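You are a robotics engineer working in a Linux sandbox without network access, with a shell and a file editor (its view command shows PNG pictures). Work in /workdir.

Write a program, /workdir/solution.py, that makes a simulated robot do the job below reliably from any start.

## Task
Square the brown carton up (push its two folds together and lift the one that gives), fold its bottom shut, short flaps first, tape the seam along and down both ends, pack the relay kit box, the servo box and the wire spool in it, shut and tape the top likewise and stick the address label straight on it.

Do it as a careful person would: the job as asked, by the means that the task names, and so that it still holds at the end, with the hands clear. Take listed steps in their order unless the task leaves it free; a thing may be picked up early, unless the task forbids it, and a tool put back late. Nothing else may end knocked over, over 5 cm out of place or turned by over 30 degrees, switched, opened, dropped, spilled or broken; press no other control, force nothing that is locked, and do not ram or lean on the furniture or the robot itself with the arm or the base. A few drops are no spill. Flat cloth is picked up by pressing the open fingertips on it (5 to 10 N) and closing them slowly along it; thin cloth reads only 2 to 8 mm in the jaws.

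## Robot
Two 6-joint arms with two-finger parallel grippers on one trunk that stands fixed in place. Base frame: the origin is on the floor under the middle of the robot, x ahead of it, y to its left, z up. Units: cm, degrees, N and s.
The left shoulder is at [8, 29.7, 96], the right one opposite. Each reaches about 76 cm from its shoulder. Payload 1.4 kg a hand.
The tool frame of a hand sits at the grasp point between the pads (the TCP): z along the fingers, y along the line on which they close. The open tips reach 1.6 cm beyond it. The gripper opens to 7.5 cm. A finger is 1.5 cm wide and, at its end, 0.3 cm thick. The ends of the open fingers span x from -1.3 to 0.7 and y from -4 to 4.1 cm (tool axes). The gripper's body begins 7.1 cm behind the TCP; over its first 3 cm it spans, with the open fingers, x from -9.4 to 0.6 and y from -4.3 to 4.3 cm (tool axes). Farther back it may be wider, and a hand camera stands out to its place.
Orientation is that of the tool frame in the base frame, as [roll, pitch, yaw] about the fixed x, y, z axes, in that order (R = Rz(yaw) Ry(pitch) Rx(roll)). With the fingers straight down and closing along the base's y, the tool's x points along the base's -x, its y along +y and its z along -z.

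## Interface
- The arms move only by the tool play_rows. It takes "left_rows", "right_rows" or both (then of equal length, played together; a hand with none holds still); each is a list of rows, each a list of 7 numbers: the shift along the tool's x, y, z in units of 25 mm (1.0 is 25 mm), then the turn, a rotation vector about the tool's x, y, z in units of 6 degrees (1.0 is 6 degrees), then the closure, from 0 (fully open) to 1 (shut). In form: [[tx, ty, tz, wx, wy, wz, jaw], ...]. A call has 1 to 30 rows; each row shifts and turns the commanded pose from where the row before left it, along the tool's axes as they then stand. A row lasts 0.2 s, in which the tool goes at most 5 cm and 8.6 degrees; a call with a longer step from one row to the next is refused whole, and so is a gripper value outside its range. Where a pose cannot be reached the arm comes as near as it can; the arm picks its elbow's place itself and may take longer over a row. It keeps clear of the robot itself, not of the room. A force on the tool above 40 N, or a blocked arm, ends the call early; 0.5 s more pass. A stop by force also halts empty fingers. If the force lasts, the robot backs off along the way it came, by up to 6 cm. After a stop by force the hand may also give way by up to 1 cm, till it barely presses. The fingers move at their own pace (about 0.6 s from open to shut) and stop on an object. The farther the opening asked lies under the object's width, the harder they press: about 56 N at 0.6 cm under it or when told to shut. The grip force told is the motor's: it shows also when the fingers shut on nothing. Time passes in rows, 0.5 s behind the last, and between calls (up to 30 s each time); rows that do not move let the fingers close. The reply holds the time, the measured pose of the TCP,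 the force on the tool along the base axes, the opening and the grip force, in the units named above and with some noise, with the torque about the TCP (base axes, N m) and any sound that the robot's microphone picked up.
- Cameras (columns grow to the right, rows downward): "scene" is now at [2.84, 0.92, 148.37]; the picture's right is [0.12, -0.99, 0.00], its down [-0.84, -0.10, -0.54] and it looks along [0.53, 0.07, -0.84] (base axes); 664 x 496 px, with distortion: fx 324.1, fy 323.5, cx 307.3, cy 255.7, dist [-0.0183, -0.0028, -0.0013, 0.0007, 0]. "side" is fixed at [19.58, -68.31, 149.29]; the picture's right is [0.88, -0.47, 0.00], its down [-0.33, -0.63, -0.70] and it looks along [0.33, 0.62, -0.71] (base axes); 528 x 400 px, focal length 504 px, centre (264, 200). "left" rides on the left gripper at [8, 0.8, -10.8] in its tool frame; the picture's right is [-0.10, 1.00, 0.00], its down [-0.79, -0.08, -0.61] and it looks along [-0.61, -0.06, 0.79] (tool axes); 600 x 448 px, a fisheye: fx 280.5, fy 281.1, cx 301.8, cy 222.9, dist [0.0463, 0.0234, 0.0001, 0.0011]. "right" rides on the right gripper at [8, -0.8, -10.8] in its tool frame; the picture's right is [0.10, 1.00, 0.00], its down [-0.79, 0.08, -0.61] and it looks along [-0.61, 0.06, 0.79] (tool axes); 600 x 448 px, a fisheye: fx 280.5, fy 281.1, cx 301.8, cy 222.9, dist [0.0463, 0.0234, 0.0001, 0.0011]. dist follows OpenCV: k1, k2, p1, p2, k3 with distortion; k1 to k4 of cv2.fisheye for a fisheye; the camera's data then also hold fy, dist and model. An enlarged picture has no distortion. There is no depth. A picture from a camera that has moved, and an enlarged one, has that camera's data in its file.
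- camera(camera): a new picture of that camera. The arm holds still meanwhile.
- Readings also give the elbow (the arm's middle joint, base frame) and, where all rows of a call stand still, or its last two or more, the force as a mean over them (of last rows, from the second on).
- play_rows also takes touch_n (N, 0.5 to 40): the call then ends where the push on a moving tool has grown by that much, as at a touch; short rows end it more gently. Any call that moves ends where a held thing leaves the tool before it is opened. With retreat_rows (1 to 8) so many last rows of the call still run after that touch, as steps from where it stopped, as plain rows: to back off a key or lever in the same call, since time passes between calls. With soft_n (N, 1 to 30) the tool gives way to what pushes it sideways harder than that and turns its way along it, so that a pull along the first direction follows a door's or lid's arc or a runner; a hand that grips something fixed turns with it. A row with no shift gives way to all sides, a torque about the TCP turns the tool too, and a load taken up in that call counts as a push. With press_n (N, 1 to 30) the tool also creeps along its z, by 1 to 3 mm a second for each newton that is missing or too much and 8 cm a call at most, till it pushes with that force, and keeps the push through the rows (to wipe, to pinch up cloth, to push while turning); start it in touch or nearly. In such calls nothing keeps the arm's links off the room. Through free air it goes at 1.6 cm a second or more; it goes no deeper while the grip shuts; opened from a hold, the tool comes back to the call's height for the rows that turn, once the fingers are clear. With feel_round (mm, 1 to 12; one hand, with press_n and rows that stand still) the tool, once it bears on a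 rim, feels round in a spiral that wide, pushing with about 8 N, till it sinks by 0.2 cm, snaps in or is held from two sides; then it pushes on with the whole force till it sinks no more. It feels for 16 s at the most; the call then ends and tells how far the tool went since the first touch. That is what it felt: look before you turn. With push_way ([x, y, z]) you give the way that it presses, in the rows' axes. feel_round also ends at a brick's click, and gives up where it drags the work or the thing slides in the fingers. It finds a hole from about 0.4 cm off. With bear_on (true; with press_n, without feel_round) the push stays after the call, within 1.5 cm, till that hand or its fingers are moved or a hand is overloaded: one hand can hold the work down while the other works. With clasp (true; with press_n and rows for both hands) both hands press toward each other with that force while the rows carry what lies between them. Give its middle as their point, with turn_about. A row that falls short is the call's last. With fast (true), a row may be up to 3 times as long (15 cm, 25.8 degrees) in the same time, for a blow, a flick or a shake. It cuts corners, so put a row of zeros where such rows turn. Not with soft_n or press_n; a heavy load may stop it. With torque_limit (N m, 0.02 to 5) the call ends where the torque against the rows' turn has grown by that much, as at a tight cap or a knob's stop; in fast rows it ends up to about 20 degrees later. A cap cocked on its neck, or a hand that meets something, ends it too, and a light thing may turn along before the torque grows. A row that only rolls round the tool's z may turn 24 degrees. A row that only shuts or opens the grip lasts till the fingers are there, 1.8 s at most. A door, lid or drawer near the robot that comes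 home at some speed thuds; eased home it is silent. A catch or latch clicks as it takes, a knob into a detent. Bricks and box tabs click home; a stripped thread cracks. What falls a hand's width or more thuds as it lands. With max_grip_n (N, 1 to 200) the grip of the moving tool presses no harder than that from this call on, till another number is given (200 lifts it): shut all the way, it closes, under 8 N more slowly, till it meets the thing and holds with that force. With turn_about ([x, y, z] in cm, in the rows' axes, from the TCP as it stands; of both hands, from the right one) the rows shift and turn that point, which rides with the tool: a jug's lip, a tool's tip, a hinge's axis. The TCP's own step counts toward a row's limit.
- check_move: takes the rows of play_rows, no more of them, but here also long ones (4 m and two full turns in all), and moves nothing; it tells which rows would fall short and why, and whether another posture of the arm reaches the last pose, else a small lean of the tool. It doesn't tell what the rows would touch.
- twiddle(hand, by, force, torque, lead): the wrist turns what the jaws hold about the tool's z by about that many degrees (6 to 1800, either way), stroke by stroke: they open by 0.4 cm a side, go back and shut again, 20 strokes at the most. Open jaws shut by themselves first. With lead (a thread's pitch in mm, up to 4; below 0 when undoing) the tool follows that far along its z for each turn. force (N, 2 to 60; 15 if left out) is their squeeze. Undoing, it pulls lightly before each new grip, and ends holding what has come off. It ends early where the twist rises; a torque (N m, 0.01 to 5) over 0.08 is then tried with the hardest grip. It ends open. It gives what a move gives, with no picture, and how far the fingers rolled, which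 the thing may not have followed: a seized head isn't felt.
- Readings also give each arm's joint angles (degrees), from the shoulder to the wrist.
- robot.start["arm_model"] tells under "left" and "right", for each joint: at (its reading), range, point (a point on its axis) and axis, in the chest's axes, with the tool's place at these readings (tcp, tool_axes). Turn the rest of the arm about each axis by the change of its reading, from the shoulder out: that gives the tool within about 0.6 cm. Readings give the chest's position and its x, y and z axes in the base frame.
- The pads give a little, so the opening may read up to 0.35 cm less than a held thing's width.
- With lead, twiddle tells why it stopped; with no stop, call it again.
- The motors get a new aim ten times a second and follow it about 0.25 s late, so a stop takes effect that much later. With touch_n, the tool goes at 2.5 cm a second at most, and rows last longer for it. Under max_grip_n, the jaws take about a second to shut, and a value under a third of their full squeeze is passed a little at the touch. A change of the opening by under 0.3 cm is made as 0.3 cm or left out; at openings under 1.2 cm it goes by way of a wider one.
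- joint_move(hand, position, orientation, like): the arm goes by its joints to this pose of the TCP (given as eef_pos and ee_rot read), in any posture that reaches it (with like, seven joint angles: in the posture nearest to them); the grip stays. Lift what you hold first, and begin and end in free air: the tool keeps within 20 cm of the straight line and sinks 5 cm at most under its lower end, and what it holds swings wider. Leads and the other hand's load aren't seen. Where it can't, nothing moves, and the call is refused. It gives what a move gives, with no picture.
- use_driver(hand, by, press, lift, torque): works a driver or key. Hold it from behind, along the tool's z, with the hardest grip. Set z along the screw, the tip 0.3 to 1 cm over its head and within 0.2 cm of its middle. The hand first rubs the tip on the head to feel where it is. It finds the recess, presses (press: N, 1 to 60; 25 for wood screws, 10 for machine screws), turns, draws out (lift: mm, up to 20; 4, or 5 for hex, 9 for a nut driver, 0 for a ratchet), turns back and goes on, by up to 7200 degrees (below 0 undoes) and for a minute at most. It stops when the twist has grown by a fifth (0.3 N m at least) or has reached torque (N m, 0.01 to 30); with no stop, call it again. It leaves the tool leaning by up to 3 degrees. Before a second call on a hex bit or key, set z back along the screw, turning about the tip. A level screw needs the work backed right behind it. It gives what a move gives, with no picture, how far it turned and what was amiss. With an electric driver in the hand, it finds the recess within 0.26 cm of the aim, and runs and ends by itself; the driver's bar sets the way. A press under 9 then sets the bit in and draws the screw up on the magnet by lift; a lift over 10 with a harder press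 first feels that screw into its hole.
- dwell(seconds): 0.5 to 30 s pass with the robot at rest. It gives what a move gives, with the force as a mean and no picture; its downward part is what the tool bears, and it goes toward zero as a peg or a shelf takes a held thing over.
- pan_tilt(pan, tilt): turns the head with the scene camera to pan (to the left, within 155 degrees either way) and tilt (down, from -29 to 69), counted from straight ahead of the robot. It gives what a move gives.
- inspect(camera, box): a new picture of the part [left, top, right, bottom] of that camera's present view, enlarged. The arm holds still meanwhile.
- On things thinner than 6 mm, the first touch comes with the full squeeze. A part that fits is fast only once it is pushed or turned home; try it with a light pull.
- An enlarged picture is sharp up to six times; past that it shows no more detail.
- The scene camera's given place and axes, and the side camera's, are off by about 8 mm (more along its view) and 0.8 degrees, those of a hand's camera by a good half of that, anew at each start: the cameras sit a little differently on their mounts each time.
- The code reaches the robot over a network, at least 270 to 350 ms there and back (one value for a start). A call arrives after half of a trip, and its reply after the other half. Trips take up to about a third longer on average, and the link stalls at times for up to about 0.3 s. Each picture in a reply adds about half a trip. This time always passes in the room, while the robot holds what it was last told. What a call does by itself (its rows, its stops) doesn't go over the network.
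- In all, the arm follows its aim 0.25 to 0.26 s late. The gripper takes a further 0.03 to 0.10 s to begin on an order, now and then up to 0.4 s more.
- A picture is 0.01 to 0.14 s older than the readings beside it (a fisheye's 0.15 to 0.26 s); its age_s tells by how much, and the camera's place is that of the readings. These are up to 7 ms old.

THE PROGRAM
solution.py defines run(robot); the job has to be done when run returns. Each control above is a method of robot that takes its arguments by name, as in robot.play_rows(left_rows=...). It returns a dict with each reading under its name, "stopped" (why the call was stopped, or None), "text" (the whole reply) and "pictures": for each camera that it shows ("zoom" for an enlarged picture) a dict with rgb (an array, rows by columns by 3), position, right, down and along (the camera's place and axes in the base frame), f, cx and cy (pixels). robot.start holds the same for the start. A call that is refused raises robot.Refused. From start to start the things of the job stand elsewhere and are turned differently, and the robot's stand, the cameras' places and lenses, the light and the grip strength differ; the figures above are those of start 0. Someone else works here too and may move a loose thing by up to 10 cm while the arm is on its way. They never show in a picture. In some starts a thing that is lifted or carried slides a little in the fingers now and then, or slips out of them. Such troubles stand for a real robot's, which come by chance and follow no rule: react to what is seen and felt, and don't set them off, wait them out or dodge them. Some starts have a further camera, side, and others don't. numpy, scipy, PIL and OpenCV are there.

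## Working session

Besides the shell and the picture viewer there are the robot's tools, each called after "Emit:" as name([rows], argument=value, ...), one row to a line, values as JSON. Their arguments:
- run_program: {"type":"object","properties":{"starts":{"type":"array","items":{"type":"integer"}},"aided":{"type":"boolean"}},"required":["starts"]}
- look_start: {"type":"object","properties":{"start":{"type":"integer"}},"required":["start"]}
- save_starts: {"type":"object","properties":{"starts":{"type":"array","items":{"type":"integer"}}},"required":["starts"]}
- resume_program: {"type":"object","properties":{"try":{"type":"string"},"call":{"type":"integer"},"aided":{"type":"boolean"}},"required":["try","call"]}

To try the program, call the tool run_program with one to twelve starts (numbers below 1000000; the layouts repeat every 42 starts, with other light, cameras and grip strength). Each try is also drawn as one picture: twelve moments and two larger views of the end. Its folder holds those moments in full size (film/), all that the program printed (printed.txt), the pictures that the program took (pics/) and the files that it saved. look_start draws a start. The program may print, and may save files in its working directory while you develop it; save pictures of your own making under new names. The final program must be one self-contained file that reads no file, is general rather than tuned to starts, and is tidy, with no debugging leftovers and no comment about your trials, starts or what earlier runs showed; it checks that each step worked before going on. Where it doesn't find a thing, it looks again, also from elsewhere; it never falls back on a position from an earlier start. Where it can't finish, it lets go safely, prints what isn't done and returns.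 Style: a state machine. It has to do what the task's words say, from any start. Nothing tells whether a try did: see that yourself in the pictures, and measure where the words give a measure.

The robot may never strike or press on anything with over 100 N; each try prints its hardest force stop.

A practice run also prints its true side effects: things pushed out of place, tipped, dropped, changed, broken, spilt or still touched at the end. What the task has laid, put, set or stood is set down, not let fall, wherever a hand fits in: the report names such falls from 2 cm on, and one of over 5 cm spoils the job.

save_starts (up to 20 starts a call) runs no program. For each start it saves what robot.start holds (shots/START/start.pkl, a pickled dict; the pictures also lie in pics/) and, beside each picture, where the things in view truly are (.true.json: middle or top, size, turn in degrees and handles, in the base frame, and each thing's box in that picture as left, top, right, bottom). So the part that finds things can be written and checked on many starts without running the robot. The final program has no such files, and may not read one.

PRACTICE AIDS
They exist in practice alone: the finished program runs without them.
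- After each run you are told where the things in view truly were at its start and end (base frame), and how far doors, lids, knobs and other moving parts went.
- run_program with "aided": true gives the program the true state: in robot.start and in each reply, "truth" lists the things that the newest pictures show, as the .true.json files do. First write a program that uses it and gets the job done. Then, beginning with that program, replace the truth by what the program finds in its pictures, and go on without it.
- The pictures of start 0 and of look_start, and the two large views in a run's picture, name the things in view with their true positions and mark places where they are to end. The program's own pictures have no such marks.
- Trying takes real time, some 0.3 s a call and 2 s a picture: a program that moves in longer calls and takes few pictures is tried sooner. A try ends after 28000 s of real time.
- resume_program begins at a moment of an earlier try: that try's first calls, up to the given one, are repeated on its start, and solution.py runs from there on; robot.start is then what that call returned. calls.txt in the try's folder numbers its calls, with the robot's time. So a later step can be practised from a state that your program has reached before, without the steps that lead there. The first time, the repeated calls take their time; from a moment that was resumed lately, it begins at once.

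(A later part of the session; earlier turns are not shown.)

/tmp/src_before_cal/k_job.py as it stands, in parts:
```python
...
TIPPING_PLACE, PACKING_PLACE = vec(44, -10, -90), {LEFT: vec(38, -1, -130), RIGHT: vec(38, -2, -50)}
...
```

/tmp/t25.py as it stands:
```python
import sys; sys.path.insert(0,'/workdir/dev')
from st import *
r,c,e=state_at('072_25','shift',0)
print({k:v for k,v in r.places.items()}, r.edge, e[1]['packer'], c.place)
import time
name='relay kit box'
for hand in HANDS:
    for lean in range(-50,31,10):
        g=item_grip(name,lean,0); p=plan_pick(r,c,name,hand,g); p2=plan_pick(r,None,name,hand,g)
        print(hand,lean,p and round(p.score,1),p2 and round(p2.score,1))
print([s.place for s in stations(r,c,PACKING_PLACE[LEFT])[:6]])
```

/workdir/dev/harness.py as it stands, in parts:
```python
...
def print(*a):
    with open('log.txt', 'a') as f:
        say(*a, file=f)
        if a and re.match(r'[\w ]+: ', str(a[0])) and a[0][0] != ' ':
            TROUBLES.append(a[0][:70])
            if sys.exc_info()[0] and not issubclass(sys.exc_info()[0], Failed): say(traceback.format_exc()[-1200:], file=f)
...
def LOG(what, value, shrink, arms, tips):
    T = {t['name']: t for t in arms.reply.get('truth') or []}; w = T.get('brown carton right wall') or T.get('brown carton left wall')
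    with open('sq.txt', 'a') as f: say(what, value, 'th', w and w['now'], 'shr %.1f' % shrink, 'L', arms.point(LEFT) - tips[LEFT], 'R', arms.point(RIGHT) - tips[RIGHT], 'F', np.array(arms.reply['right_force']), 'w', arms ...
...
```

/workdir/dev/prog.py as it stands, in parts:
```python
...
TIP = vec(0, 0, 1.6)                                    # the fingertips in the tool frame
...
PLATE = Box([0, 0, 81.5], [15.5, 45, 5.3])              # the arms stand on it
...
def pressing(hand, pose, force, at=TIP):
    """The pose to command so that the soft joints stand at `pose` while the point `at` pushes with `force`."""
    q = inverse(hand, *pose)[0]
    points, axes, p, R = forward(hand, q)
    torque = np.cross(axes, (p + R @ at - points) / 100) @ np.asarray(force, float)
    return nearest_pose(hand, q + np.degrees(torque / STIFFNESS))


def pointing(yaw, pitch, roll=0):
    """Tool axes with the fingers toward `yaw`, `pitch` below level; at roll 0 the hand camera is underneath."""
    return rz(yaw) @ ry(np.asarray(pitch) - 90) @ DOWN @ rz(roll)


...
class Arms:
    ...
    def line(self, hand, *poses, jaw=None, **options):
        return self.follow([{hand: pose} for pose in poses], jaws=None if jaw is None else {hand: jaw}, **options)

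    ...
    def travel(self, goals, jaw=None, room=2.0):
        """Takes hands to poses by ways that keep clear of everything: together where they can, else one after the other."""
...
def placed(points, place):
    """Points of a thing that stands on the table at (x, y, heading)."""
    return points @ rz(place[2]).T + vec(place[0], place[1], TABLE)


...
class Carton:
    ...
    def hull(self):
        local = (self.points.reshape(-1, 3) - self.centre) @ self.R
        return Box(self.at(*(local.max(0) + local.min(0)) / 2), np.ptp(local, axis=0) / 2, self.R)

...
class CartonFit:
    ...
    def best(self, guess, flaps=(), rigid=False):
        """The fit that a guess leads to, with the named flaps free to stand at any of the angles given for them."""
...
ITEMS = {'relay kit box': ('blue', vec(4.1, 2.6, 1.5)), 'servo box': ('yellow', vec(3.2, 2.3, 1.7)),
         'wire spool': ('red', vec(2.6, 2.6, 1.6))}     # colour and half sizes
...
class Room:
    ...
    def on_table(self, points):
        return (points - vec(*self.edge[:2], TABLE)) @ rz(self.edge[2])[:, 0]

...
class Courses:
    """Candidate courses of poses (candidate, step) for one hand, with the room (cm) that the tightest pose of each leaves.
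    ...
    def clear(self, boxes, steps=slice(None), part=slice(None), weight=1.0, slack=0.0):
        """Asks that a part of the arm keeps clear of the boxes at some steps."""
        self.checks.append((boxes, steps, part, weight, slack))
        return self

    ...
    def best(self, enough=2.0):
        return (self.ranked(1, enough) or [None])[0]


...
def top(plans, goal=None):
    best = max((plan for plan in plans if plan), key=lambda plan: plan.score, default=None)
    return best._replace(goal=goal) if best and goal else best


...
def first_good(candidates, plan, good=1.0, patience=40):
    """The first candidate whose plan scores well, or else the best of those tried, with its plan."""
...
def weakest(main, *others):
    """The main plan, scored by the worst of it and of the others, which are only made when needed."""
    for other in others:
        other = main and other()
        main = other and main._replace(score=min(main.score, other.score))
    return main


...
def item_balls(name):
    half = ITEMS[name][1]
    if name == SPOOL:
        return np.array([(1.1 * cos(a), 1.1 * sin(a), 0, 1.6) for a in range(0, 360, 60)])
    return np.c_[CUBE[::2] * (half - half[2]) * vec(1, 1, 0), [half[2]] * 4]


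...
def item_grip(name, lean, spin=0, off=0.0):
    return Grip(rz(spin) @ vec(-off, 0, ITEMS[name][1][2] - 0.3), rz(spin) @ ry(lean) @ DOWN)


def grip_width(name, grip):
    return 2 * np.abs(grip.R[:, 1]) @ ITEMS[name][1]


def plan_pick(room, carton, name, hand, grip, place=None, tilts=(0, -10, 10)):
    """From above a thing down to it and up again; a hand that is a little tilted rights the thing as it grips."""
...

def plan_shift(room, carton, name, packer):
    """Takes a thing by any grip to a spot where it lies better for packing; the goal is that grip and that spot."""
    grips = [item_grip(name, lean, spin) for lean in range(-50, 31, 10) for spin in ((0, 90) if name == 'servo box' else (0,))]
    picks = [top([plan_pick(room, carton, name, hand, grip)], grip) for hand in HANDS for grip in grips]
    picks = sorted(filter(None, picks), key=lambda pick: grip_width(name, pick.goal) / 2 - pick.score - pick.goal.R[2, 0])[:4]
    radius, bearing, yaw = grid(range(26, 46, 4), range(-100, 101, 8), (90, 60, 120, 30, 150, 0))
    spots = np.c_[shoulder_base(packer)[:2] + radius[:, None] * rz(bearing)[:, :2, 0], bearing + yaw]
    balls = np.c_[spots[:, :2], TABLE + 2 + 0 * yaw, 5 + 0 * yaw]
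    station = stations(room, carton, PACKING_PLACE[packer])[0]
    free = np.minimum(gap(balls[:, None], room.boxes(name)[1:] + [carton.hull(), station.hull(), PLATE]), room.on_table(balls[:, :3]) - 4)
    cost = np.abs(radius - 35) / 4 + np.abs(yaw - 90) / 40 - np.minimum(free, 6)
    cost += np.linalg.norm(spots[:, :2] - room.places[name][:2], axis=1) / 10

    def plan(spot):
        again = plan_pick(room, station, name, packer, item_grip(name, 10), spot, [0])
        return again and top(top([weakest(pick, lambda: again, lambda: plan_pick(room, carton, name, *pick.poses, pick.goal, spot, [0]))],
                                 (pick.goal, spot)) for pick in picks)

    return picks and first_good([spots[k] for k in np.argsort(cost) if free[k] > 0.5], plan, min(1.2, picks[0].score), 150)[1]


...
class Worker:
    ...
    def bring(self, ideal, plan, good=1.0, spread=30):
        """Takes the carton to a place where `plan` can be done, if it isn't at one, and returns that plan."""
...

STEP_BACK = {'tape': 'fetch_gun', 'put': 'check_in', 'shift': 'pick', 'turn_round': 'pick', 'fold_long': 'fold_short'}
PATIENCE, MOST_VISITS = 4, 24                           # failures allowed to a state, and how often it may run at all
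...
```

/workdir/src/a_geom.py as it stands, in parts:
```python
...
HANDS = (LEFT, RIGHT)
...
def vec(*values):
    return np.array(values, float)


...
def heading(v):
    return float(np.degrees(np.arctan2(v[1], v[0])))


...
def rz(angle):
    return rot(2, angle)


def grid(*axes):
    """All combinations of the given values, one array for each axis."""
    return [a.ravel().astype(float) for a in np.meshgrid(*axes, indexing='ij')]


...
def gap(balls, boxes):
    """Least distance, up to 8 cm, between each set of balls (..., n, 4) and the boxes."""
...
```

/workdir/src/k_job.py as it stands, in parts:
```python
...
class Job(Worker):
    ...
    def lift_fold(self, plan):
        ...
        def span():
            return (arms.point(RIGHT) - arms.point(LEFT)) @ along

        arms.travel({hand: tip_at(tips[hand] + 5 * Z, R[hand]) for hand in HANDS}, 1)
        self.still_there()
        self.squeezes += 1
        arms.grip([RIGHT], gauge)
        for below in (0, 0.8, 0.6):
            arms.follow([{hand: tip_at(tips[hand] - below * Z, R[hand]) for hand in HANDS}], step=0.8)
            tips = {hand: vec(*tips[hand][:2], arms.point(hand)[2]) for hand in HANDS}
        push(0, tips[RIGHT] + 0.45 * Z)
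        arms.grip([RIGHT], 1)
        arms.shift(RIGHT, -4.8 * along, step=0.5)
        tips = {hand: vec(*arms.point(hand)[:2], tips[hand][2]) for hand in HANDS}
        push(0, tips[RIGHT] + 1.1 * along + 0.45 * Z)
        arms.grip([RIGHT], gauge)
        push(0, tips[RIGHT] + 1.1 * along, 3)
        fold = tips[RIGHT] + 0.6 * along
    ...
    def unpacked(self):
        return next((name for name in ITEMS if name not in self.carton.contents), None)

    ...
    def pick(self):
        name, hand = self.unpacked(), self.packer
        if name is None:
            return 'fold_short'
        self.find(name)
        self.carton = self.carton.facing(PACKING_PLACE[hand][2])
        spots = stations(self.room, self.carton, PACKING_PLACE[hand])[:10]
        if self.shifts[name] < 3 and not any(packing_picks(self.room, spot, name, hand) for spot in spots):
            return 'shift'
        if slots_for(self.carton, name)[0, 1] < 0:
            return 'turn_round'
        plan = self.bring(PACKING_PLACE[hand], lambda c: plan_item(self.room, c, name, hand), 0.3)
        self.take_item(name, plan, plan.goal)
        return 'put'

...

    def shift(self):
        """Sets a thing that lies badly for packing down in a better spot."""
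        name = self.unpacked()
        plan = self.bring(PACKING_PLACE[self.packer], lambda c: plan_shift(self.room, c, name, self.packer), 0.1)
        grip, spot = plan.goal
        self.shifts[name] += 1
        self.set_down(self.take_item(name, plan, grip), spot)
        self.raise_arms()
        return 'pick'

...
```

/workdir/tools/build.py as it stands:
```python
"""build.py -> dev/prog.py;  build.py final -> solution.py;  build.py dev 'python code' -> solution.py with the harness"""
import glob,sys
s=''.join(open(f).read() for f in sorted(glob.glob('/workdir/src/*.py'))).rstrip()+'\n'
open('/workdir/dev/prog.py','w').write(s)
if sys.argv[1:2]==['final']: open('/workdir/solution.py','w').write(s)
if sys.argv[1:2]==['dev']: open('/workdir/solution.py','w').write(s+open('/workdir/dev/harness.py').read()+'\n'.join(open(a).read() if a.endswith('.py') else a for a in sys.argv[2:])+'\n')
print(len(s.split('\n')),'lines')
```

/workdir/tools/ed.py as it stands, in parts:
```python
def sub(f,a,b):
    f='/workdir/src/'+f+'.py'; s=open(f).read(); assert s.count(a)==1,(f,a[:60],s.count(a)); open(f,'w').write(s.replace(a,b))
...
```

View /workdir/view/m.png

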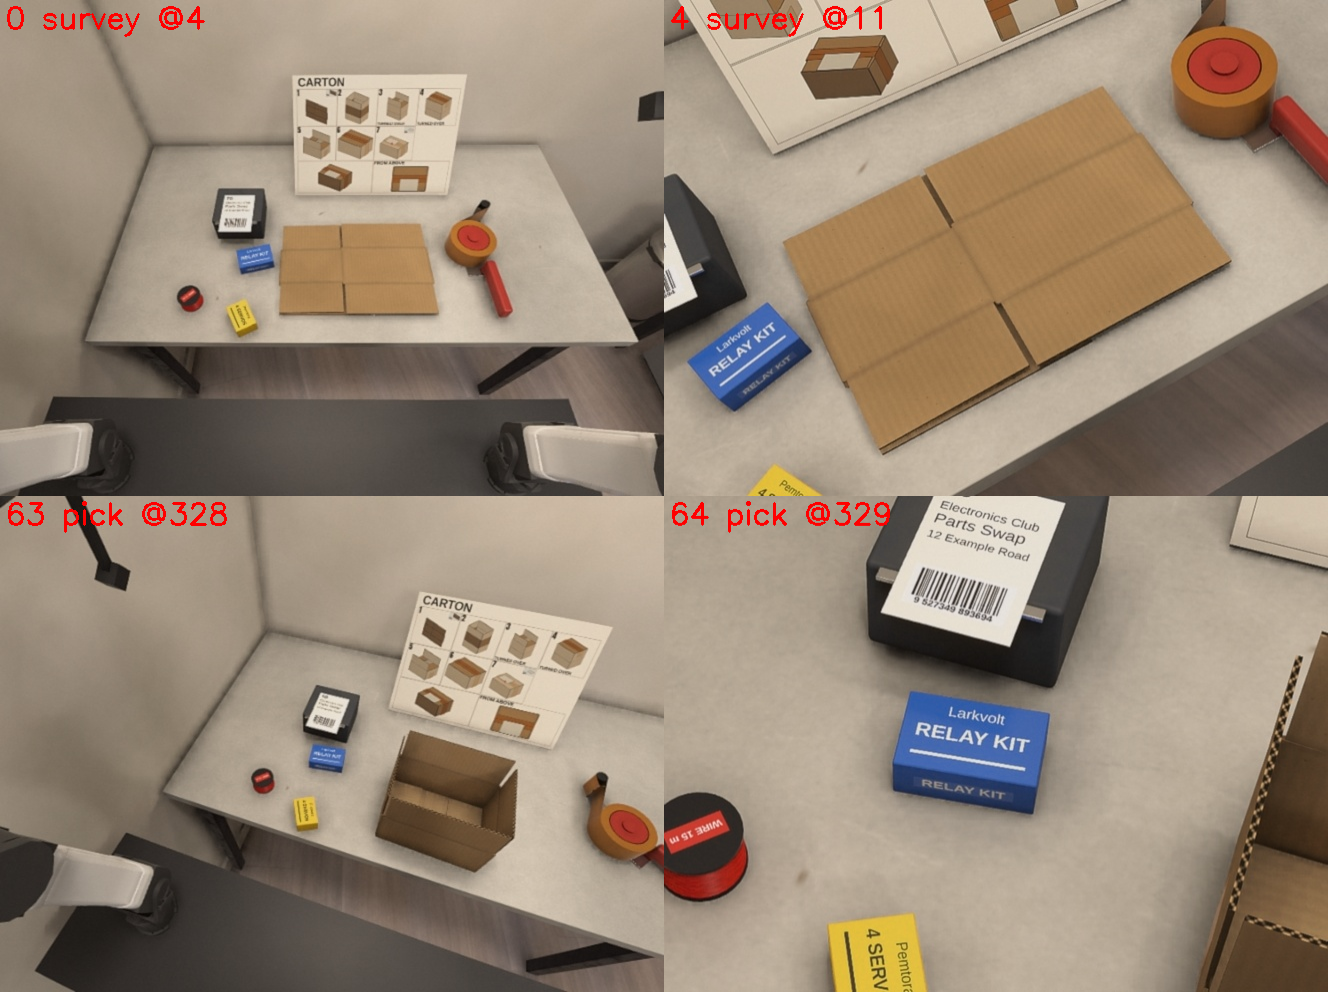

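```bash
cd /workdir && sed -n '/^@6[6-9] /p;/^@7[0-9] /p' runs/072_start32/text.txt | cut -c1-250 | sed 's/play_rows {} //; s/stopped in row/ROW/' | cut -c1-190; grep -A6 "^square_up" runs/072_start32/log.txt | head -12 | cut -c1-160; echo; sed -n '/^@6[8-9] /p;/^@7[0-3] /p' runs/072_start16/text.txt | sed 's/play_rows {} //; s/stopped in row/ROW/' | cut -c1-190;  grep -A4 "^square_up" runs/072_start16/log.txt | head -6 | cut -c1-160; echo; sed -n '/^@7[0-6] /p' runs/072_start25/text.txt | sed 's/play_rows {} //; s/stopped in row/ROW/' | cut -c1-190; cat runs/072_start25/sq.txt | head -8; echo;  sed -n '/^@7[6-9] /p' runs/072_start33/text.txt | sed 's/play_rows {} //; s/stopped in row/ROW/' | cut -c1-190; head -8 runs/072_start33/sq.txt
```

```text
@66 l m[33.8  9.2 81.9] aim[34.6  9.9 80.4] F[-0.1 -0.1  4.5] w0.0 r m[ 43.6 -31.2  81.1] aim[ 43.7 -30.9  80.7] F[-1.6  0.5  1.6] w0.0 
@67 pan_tilt {'pan': -5.389596932028281, 'tilt': 61.64769272475715} l m[34.   9.2 82. ] aim[34.6  9.9 80.4] F[-2.6  2.4  3.3] w0.0 r m[ 43.7 -31.1  81.1] aim[ 43.7 -30.9  80.7] F[-5.7  2.7  
@70 l m[34.   9.2 82. ] aim[34.6  9.9 80.4] F[-2.6  2.4  3.2] w0.0 r m[ 43.7 -31.2  81.1] aim[ 43.7 -30.9  80.7] F[-0.1 -0.1  0.1] w1.0 
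@71 l m[33.8  9.3 77.2] aim[34.6  9.9 75.4] F[ 0.6 -0.2 -7.5] w0.0 r m[ 43.7 -31.1  76.2] aim[ 43.7 -30.9  75.7] F[ 1.6 -1.  -3. ] w1.0 ROW 7 (left hand): the force on the tool passed its li
@72 l m[36.5  9.2 76.8] aim[34.6  9.9 74.7] F[-20.5  13.7  25.7] w0.0 r m[ 43.5 -31.   75.7] aim[ 43.7 -30.9  75.1] F[-3.5  1.2  0.8] w1.0 ROW 2 (left hand): the force on the tool passed its
@73 l m[37.   8.8 77. ] aim[34.6  9.9 74.5] F[ 3.3  0.4 -2.3] w0.0 r m[ 43.5 -30.9  75.7] aim[ 43.7 -30.9  74.9] F[-6.3 -1.1 11.8] w1.0 
@74 l m[36.5  9.2 77. ] aim[33.6 10.7 74.2] F[ 2.5 -1.9 -2.8] w0.0 r m[ 43.6 -30.9  76. ] aim[ 43.7 -30.9  75.9] F[ 4.6 -2.1 -3.9] w1.0 
@75 l m[36.5  9.2 77. ] aim[33.6 10.7 74.2] F[ 2.3 -1.4 -3.4] w0.0 r m[ 43.8 -31.   76.1] aim[ 43.7 -30.9  75.9] F[ 0.9 -1.8 -1.9] w0.0 
@76 l m[36.4  9.3 76.9] aim[33.6 10.7 74.2] F[ 0.7  0.7 -0.9] w0.0 r m[ 43.6 -27.3  75.7] aim[ 43.1 -26.2  75.9] F[ 5.6 -8.5 -1.4] w0.0 
@77 l m[38.5  9.4 76.7] aim[35.8 10.6 74.1] F[-19.7  17.4  29.3] w0.0 r m[ 43.8 -27.9  76.2] aim[ 43.6 -28.5  75.9] F[ 2.7 -5.7  3.6] w0.0 ROW 4 (left hand): the force on the tool passed its
@78 l m[39.   9.3 76.9] aim[39.   9.9 75. ] F[ 1.1 -0.2  2.2] w0.0 r m[ 44.1 -28.5  75.9] aim[ 43.7 -27.9  75.8] F[-0.4 -1.3  0.5] w1.0 
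@79 l m[36.7  9.2 76.9] aim[35.8 10.6 74.1] F[ 4.  -0.2 -2.3] w0.0 r m[ 44.  -28.7  75.7] aim[ 43.5 -28.8  75.1] F[-4.   0.2  7.7] w1.0 
square_up @65 t=149
  STOP@71 stopped in row 7 (left hand): the force on the tool passed its limit at 40 N (the readings are from after the 
  STOP@72 stopped in row 2 (left hand): the force on the tool passed its limit at 52 N (the readings are from after the 
  STOP@77 stopped in row 4 (left hand): the force on the tool passed its limit at 56 N (the readings are from after the 
  see [ 44.8  -6.2 -79.1] t90 c49 f[0 0 0 0 0 0 0 0] off [3.5 3.6 3. ]
stand_up @101 t=231
  bring [ 44.8  -6.2 -79.1] 1.0 cpu1

@69 l m[39.1  7.1 80. ] aim[38.8  6.8 80.4] F[0.4 0.9 2.7] w0.0 r m[ 45.3 -34.2  81.2] aim[ 45.3 -34.4  80.6] F[-4.7  3.5  2.2] w1.0 
@70 l m[39.   7.3 75. ] aim[38.8  6.8 75.4] F[-1.1  2.3  4.6] w0.0 r m[ 45.3 -34.1  76.2] aim[ 45.3 -34.4  75.6] F[-0.3  0.1  3.2] w1.0 
@71 l m[39.1  6.9 75. ] aim[38.8  6.8 74.5] F[-2.3  2.3  3.9] w0.0 r m[ 45.4 -34.1  76.1] aim[ 45.3 -34.4  74.9] F[-0.5 -2.2  1.5] w1.0 ROW 2 (left hand): the force on the tool passed its li
@72 l m[39.3  7.  74.7] aim[38.8  6.8 74.7] F[-20.1  13.9  24.6] w0.0 r m[ 45.4 -34.1  76. ] aim[ 45.3 -34.4  75. ] F[-7.6 -1.   9.3] w1.0 
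@73 l m[39.2  7.1 74.8] aim[37.7  7.5 73.9] F[-8.7  5.  11.1] w0.0 r m[ 45.4 -34.1  76.3] aim[ 45.3 -34.4  76. ] F[ 0.7 -1.6 -4.1] w1.0 
square_up @64 t=135
  STOP@71 stopped in row 2 (left hand): the force on the tool passed its limit at 46 N (the readings are from after the 
  see [ 43.1  -9.4 -79.8] t90 c47 f[0 0 0 0 0 0 0 0] off [0.2 3.9 1.5]
stand_up @100 t=217
  bring [ 43.1  -9.4 -79.8] 0.9 cpu1

@70 l m[46.  10.  73.8] aim[44.7 10.  74.3] F[-1.5  6.4 12.5] w0.0 r m[ 49.  -27.9  75.3] aim[ 48.7 -27.5  76.2] F[ 4.6 -5.9 -2.2] w0.0 
@71 l m[46.1 10.  73.9] aim[44.6 10.2 74.3] F[-1.   4.5  7.6] w0.0 r m[ 49.2 -29.2  75.8] aim[ 48.8 -29.4  76.2] F[-5.7  3.9  1.8] w0.0 
@72 l m[46.1 10.  73.9] aim[44.6 10.2 74.3] F[-1.1  4.6  6.8] w0.0 r m[ 49.2 -29.2  75.8] aim[ 48.8 -29.4  76.2] F[0.2 0.3 0.1] w1.0 
@73 l m[46.1 10.  73.9] aim[44.6 10.2 74.3] F[-0.8  3.6  6.3] w0.0 r m[ 49.  -29.1  75.4] aim[ 48.3 -29.6  75.2] F[-1.6  0.3  7.1] w1.0 
@74 l m[46.1  9.9 74. ] aim[44.5  8.5 75.3] F[-1.5  3.5  2.4] w0.0 r m[ 48.9 -28.6  75.5] aim[ 47.5 -27.1  75.9] F[-3.3 -1.4  2.9] w1.0 ROW 4 (right hand): the force on the tool passed its l
@75 l m[45.8  9.5 74. ] aim[44.3  7.4 76. ] F[-2.2 14.8  7.1] w0.0 r m[ 49.2 -28.2  75.5] aim[ 47.3 -25.7  76.9] F[ -3.5 -12.7   2.8] w0.9 
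@76 l m[45.8  9.4 74. ] aim[44.2  7.  76.3] F[ 0.1 14.6  6.7] w0.0 r m[ 49.3 -28.1  76.6] aim[ 47.1 -25.3  78.3] F[  3.3 -14.1  -3.8] w0.9 
set 8 th 2.0 shr 0.0 L [ 0.1 -0.1  0.2] R [-0.  -0.6  0.2] F [-3.3 -1.4  2.9] w 0.98 [74.0, 74.4]
ramp 13 th 2.0 shr 0.9 L [-0.2 -0.5  0.2] R [ 0.2 -0.2  0.3] F [ -3.5 -12.7   2.8] w 0.91 [74.0, 74.4]
ramp 15 th 5.7 shr 1.1 L [-0.3 -0.6  0.2] R [ 0.3 -0.1  1.3] F [  3.3 -14.1  -3.8] w 0.91 [74.0, 74.3]
ramp 20 th 7.2 shr 1.5 L [-0.3 -0.8  0.3] R [0.3 0.1 1.7] F [  6.2 -17.5  -4.2] w 0.86 [74.0, 74.3]
ramp 25 th 9.4 shr 1.8 L [-0.4 -1.   0.3] R [0.5 0.2 2.3] F [  2.5 -19.4  -1.5] w 0.86 [74.0, 74.3]
ramp 29 th 11.7 shr 2.2 L [-0.4 -1.1  0.4] R [0.6 0.6 2.9] F [  2.4 -23.8  -0.2] w 0.84 [74.0, 74.4]
arc 22 th 24.9 shr 2.7 L [-0.3 -0.8  0.2] R [0.9 1.4 6. ] F [  3.8 -18.    1.3] w 0.91 [74.0, 74.4]
arc 33 th 37.5 shr 4.0 L [-0.3 -0.7  0.2] R [0.9 2.8 8.8] F [  3.3 -12.8   2.5] w 0.94 [74.0, 74.4]

@76 l m[46.8  3.9 75.4] aim[45.9  4.4 74.2] F[ 4.1 -1.6  3.4] w0.0 r m[ 41.5 -35.5  76.7] aim[ 41.8 -34.9  76. ] F[1.5 0.6 1.8] w1.0 
@77 l m[46.8  4.  75.4] aim[45.9  4.4 74.2] F[ 2.4 -1.4  1.5] w0.0 r m[ 41.3 -35.3  76.3] aim[ 41.4 -35.   75.1] F[-1.6 -3.  11.1] w1.0 
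@78 l m[46.7  3.8 75.5] aim[45.3  2.6 75.1] F[-3.   2.8  2.2] w0.0 r m[ 41.3 -34.9  76.4] aim[ 41.  -32.6  75.8] F[-2.3 -1.4  4.1] w1.0 ROW 4 (right hand): the force on the tool passed its l
@79 l m[46.3  3.5 75.5] aim[44.8  1.5 75.6] F[-2.8 12.2  6.4] w0.0 r m[ 41.5 -34.5  76.4] aim[ 41.1 -31.3  76.7] F[ -1.3 -14.6   1.3] w0.9 
set 8 th 2.0 shr 0.0 L [-0.  -0.1  0.2] R [-0.3 -0.7  0.2] F [-2.3 -1.4  4.1] w 0.99 [74.0, 74.3]
ramp 13 th 2.0 shr 0.9 L [-0.4 -0.5  0.2] R [-0.1 -0.2  0.2] F [ -1.3 -14.6   1.3] w 0.9 [74.0, 74.4]
ramp 15 th 6.3 shr 1.1 L [-0.5 -0.6  0.2] R [ 0.2 -0.2  1.4] F [  1.6 -13.6  -3.9] w 0.9 [74.0, 74.4]
ramp 20 th 7.6 shr 1.4 L [-0.6 -0.7  0.2] R [0.  0.  1.7] F [ -2.  -15.3  -3.3] w 0.87 [74.0, 74.4]
ramp 25 th 10.1 shr 1.8 L [-0.7 -0.8  0.2] R [0.1 0.3 2.3] F [ -0.2 -19.8  -2.2] w 0.84 [74.0, 74.4]
ramp 29 th 12.1 shr 2.1 L [-0.7 -1.   0.3] R [0.2 0.4 2.8] F [ -1.1 -20.8   0.2] w 0.84 [74.0, 74.4]
arc 22 th 25.7 shr 2.8 L [-0.5 -0.6  0.2] R [1.2 1.3 6.1] F [ -3.8 -17.7   2.5] w 0.9 [74.0, 74.4]
arc 33 th 38.9 shr 4.1 L [-0.5 -0.5  0.1] R [1.5 2.7 9. ] F [ 2.2 -9.7  2. ] w 0.96 [74.0, 74.4]
```

```bash
cd /workdir && f() { sed -n "/^@\($2\) /p" runs/072_start$1/text.txt | sed 's/play_rows {} //; s/stopped in row/ROW/; s/the held thing left the tool.*/LEFT/' | sed "s/$3/ /" | cut -c1-150; echo; }; f 25 '99\|10[0-6]' 'l m.* r m'; f 25 '31[4-9]\|32[01]' 'l m.* r m'; f 16 '10[2-9]' ' r m.*w[0-9.]* '; f 16 '27[4-9]\|28[01]' 'l m.* r m'; f 16 '42[2-8]' 'xxx'; f 32 '41[1-5]' 'xxx'; grep -h -B1 -A2 "STOP@317\|STOP@103" runs/072_start25/log.txt | cut -c1-140;  grep -h -B1 -A2 "STOP@277\|STOP@425" runs/072_start16/log.txt | cut -c1-140
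```

```text
@100  [ 40.1 -12.7  84.5] aim[ 39.6 -12.8  85.1] F[-5.  -0.7  2.1] w6.5 
@101  [ 40.3 -12.8  84.6] aim[ 39.6 -12.8  85.1] F[-2.2  0.9 -1.4] w2.2 ROW 3 (right hand): LEFT
@102  [ 40.3 -12.8  84.6] aim[ 39.9 -12.9  85.4] F[-0.8  0.5  0.4] w2.1 
@103  [ 41.  -12.6  87.8] aim[ 40.6 -12.8  89.1] F[-0.2  0.7  0.4] w1.4 ROW 7 (right hand): LEFT
@104  [ 41.4 -12.6  88.2] aim[ 40.7 -12.8  88.5] F[ 0.2  0.4 -0.2] w0.4 
@105  [ 45.2 -15.1  97.8] aim[ 45.4 -15.2  97.4] F[-4.8 -5.  10.1] w0.3 
@106  [ 45.1 -15.2  97.9] aim[ 45.4 -15.2  97.4] F[2.2 0.3 2.7] w3.4 

@315  [34.5 -8.9 88.3] aim[34.4 -8.7 89.2] F[-4.2 -2.8  1.6] w6.5 
@316  [35.3 -8.1 89.6] aim[34.4 -8.7 89.2] F[-1.5 -2.1  1.5] w2.3 
@317  [35.9 -8.4 92.3] aim[35.4 -8.7 93.2] F[-1.2 -0.6  2.6] w1.3 ROW 8 (right hand): LEFT
@318  [36.5 -8.1 93.2] aim[35.6 -8.5 93. ] F[-0.3  0.9  1.8] w0.5 
@319  [ 51.3 -12.   90.1] aim[ 51.7 -12.3  90.2] F[-10.9  -2.6   0.2] w0.4 
@320  [ 51.3 -12.   90.2] aim[ 51.7 -12.3  90.2] F[ 0.6 -0.3 -0.7] w3.4 
@321  [ 51.9 -12.   94.3] aim[ 51.7 -12.3  94.5] F[-11.8  -1.6  -3.2] w3.4 

@103 l m[ 34.  -13.1  84.9] aim[ 33.4 -14.   85.2] F[-2.6  4.3  3.6] w6.5 
@104 l m[ 34.2 -13.4  85.4] aim[ 33.4 -14.   85.2] F[-0.6  1.2  0.6] w2.2 ROW 1 (left hand): LEFT
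@105 l m[ 34.2 -13.4  85.4] aim[ 33.6 -14.1  85.7] F[-0.8  0.4  0.4] w2.2 
@106 l m[ 35.2 -12.9  89. ] aim[ 34.4 -13.9  89.2] F[-0.4 -0.8 -0.4] w1.4 ROW 8 (left hand): LEFT
@107 l m[ 35.3 -13.   89.2] aim[ 34.6 -13.6  89.3] F[ 0.1  0.8 -0.6] w0.5 
@108 l m[46.7 -3.1 97.2] aim[47.2 -4.1 97.4] F[-8.9  5.2 -2. ] w0.3 
@109 l m[46.6 -3.1 97.2] aim[47.2 -4.1 97.4] F[-0.2  0.   0. ] w3.4 

@275  [33.5 -9.5 89. ] aim[34.1 -9.4 89.2] F[-3.4 -2.2  1.4] w6.5 
@276  [34.2 -8.9 90.3] aim[34.1 -9.4 89.2] F[-2.  -0.5  3.3] w2.3 
@277  [34.9 -9.1 93.8] aim[35.  -9.4 93.2] F[0.1 0.7 0.4] w1.3 ROW 9 (right hand): LEFT
@278  [35.7 -8.7 95.3] aim[35.5 -9.3 93.7] F[1.1 2.  3. ] w0.3 
@279  [51.1 -8.6 90.8] aim[51.7 -9.  90.2] F[-11.6  -2.3  -1.8] w0.3 
@280  [51.1 -8.6 90.6] aim[51.7 -9.  90.2] F[-9.9 -2.8 -1.4] w3.4 
@281  [51.2 -8.6 95. ] aim[51.7 -9.  94.5] F[-11.1  -2.5  -3. ] w3.4 

@422 l m[49.2 12.7 91. ] aim[49.1 12.2 90.4] F[-4.4  2.5  0.9] w7.2 r m[ 27.6 -13.6  90.7] aim[ 27.6 -13.9  90.5] F[ 0.  -0.8  1.1] w7.2 
@424 l m[44.4  7.1 83.5] aim[44.8  6.5 82.7] F[-1.7 -0.9  4.4] w7.2 r m[31.9 -7.9 83.2] aim[31.9 -8.2 82.7] F[-0.9 -0.3  4.5] w7.2 
@425 l m[44.7  7.2 83.4] aim[44.8  6.5 82.7] F[-0.6  1.1  1. ] w2.1 r m[31.9 -7.7 83.2] aim[31.9 -8.2 82.7] F[-1.1 -0.4  1.3] w2.1 ROW 4 (right hand):
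@426 l m[44.7  7.2 83.4] aim[44.7  6.7 82.9] F[-0.9  0.9  0.7] w2.1 r m[31.9 -7.7 83.2] aim[32.  -8.2 82.9] F[-1.4 -1.5  1.7] w2.0 
@427 dwell {'seconds': 30} l m[44.7  7.2 83.4] aim[44.7  6.7 82.9] F[0.4 0.5 0. ] w2.1 r m[31.9 -7.7 83.2] aim[32.  -8.2 82.9] F[-0.7 -1.7  1.7] w2.0 
@428 l m[44.7  7.3 83.4] aim[44.7  6.7 82.9] F[ 2.2 -0.6  2.6] w7.2 r m[31.9 -7.6 83.2] aim[32.  -8.2 82.9] F[-2.4 -1.9  1.7] w7.2 

@412 l m[44.4  8.6 83.6] aim[44.6  9.2 82.7] F[ 0.1 -0.2  6.2] w7.2 r m[31.9 -4.7 83.5] aim[31.9 -5.6 82.7] F[-0.3 -0.4  5.3] w7.2 
@413 l m[44.6  8.6 83.5] aim[44.6  9.2 82.7] F[ 0.4 -1.1  1.7] w2.0 r m[31.9 -4.6 83.4] aim[31.9 -5.6 82.7] F[ 0.4 -1.   1.9] w2.1 ROW 1 (left hand): 
@414 l m[44.6  8.6 83.5] aim[44.5  9.5 83. ] F[0.6 0.  1.2] w2.0 r m[31.9 -4.6 83.4] aim[31.9 -5.5 83. ] F[-0.2 -1.4  0.5] w2.1 
@415 dwell {'seconds': 30} l m[44.6  8.6 83.5] aim[44.5  9.5 83. ] F[0.3 0.4 0.7] w2.0 r m[31.9 -4.6 83.4] aim[31.9 -5.5 83. ] F[-0.4 -0.8 -0.1] w2.1 

  STOP@101 stopped in row 3 (right hand): the held thing left the tool; the commanded pose is now the measured one
  STOP@103 stopped in row 7 (right hand): the held thing left the tool; the commanded pose is now the measured one
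  see [ 38.  -11.5 -99.8] t0 c66 f[ 0  4 -2  0  0  0  0  0] off [-3.  -2.5  2.1]
true_up @111 t=263
--
  bring [ 44.7  -8.8 -89. ] 1.1 cpu1
  STOP@317 stopped in row 8 (right hand): the held thing left the tool; the commanded pose is now the measured one
  see [ 43.4 -11.8 -93. ] t0 c93 f[ 1  0 -6  7 90 90 90 90] off [-0.6  0.2  1.5]
pick @325 t=869
  bring [ 44.4  -9.1 -86.9] 0.8 cpu1
  STOP@277 stopped in row 9 (right hand): the held thing left the tool; the commanded pose is now the measured one
  see [ 43.7  -9.  -91.5] t0 c92 f[ 2  1  1 10 90 90 90 90] off [-0.3  0.   0. ]
pick @285 t=755
--
  bring [  41.3   -3.1 -128.9] 1.8 cpu0
  STOP@425 stopped in row 4 (right hand): the held thing left the tool; the commanded pose is now the measured one
  in rel[ 5.6  4.   1.9 -5.1  0. ] ser[-1.6 -4.1  2.   0.9  4. ] wir[-2.3  3.7  1.9 81.9  6. ]
fold_long @434 t=1182
```

```bash
cd /workdir && PYTHONPATH=tools python3 - <<'EOF'
from ed import *
sub('h_tools','''def plan_shift(room, carton, name, packer):
    """Takes a thing by any grip to a spot where it lies better for packing; the goal is that grip and that spot."""
    grips = [item_grip(name, lean, spin) for lean in range(-50, 31, 10) for spin in ((0, 90) if name == 'servo box' else (0,))]
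    picks = [top([plan_pick(room, carton, name, hand, grip)], grip) for hand in HANDS for grip in grips]
    picks = sorted(filter(None, picks), key=lambda pick: grip_width(name, pick.goal) / 2 - pick.score - pick.goal.R[2, 0])[:4]
''','''def any_picks(room, carton, name, place=None):
    """The best picks by any hand and grip; their goals are those grips."""
    grips = [item_grip(name, lean, spin) for lean in range(-50, 31, 10) for spin in ((0, 90) if name == 'servo box' else (0,))]
    picks = [top([plan_pick(room, carton, name, hand, grip, place)], grip) for hand in HANDS for grip in grips]
    picks = [pick for pick in picks if pick and pick.score > 0.2]
    return sorted(picks, key=lambda pick: grip_width(name, pick.goal) / 2 - pick.score - pick.goal.R[2, 0])[:4]


def plan_nudge(room, carton, name):
    """A fingertip on top of a thing slides it to where a hand can take it; the first and last poses are above it."""
    place, height, balls = room.places[name], ITEMS[name][1][2], item_balls(name)
    boxes = room.boxes(name) + [carton.hull()]
    yaw, pitch = grid(range(-90, 91, 15), range(40, 91, 10))
    R = pointing(yaw, pitch)[:, None]

    def plan(spot):
        gaps = [gap(np.c_[placed(balls[:, :3] + height * Z, at), balls[:, 3]], boxes[1:] + [PLATE]) for at in np.linspace(place, spot, 5)]
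        if min(gaps) < min(gaps[0], 1) - 0.3 or room.on_table(placed(Z, spot)) < 5:
            return None
        tips = np.array([placed((2 * height + z) * Z, at) for at, z in ((place, 4), (place, 0), (spot, 0), (spot, 4))])
        slide = top(Courses(hand, tips - R @ TIP, R, (90 - pitch) / 100).clear(boxes).best() for hand in HANDS)
        return weakest(slide, lambda: top(any_picks(room, carton, name, spot)))

    ways = [heading(-place) + turn for turn in (0, 30, -30, 60, -60, 90, -90, 130, -130)]
    return first_good([place + distance * rz(way) @ X for distance in (6, 10) for way in ways], plan, 1.2)[1]


def plan_shift(room, carton, name, packer):
    """Takes a thing by any grip to a spot where it lies better for packing; the goal is that grip and that spot."""
    picks = any_picks(room, carton, name)
''')
sub('k_job','''            return 'shift'
        if slots_for''','''            return 'shift' if any_picks(self.room, None, name) else 'nudge'
        if slots_for''')
sub('k_job','''    def shift(self):
''','''    def nudge(self):
        """Slides a thing that is hemmed in out into the open."""
        name = self.unpacked()
        (hand, (above, start, end, off)), = self.bring(PACKING_PLACE[self.packer], lambda c: plan_nudge(self.room, c, name), 0.1).poses.items()
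        self.arms.travel({hand: above}, 1)
        self.arms.line(hand, start, pressing(hand, start, -5 * Z), pressing(hand, end, -5 * Z), end, off, step=0.6)
        return 'pick'

    def shift(self):
''')
sub('l_run',"'shift': 'pick', ","'nudge': 'pick', 'shift': 'pick', ")
sub('k_job','''for hand in HANDS}], step=0.8)
            tips = {hand: vec(*tips[hand][:2]''','''for hand in HANDS}], step=0.4)
            tips = {hand: vec(*tips[hand][:2]''')
import re
s=open('src/k_job.py').read(); s=re.sub(r' *LOG\(.*\n','',s); open('src/k_job.py','w').write(s)
EOF
python3 tools/build.py; grep -n "def heading" -A3 src/a_geom.py; cat >> /tmp/t25.py <<'EOF'
t=time.time(); print(any_picks(r,None,name)); p=plan_nudge(r,c,name); print(p and (p.score,[(h,[q[0] for q in v],v[0][1][:,2]) for h,v in p.poses.items()]),time.time()-t)
EOF
python3 /tmp/t25.py | tail -2; cat dev/mockall.sh
```

```text
2595 lines
48:def heading(v):
49-    return float(np.degrees(np.arctan2(v[1], v[0])))
50-
51-
[]
(1.7, [('left', [array([50.5, 14.7, 82.4]), array([50.5, 14.7, 78.4]), array([44.7, 13. , 78.4]), array([44.7, 13. , 82.4])], array([ 0.5,  0. , -0.9]))]) 0.11429262161254883
#!/bin/bash
# dev/mockall.sh END layouts... : dry runs on two cores, short report
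cd /workdir; export OMP_NUM_THREADS=1 OPENBLAS_NUM_THREADS=1; E=$1; shift; rm -f /tmp/mock_*.txt
printf '%s\n' "$@" | xargs -P2 -I{} sh -c "python3 dev/mock2.py $E {} > /tmp/mock_{}.txt 2>&1"
for n in "$@"; do cat /tmp/mock_$n.txt | tr -d '\n' | sed 's/\[\[[^]]*\] \(1\.[0-9]\|2\.0\|0\.[6-9]\)\]//g; s/ | \(park_gun\|true_up\|fetch_gun\|tape\|check_in\|put\|return_gun\|check_label\|smooth\|stick\|turn_round\)//g; s/Done: the label is 0 degrees off the seam./ OK/; s/  */ /g; s/\. / /g; s/ | /,/g; s/fold_long/L/g; s/fold_short/S/g; s/square_up/sq/g; s/stand_up/up/g; s/turn_over/T/g; s/pick/p/g; s/ ,/,/g'; echo; done
```

```bash
cd /workdir && time dev/mockall.sh never 25 34 2>&1 | cut -c1-600; python3 tools/build.py dev 'MAX_FAILS=5.9'
```

```text
25,sq,up,S,L,L,L,T,up,p [[ 41 -12 -137.] 0.5],p,p,p,p,p,S,L,L,L,peel OK t=1182 cpu=23
34,sq (7s),sq,up,S,L,L,L,T,up,p,shift,p,p,p,p,p,p,S,L,L,L,peel OK t=1251 cpu=28
2595 lines
real	0m29.553s
user	0m52.698s
sys	0m1.373s
```

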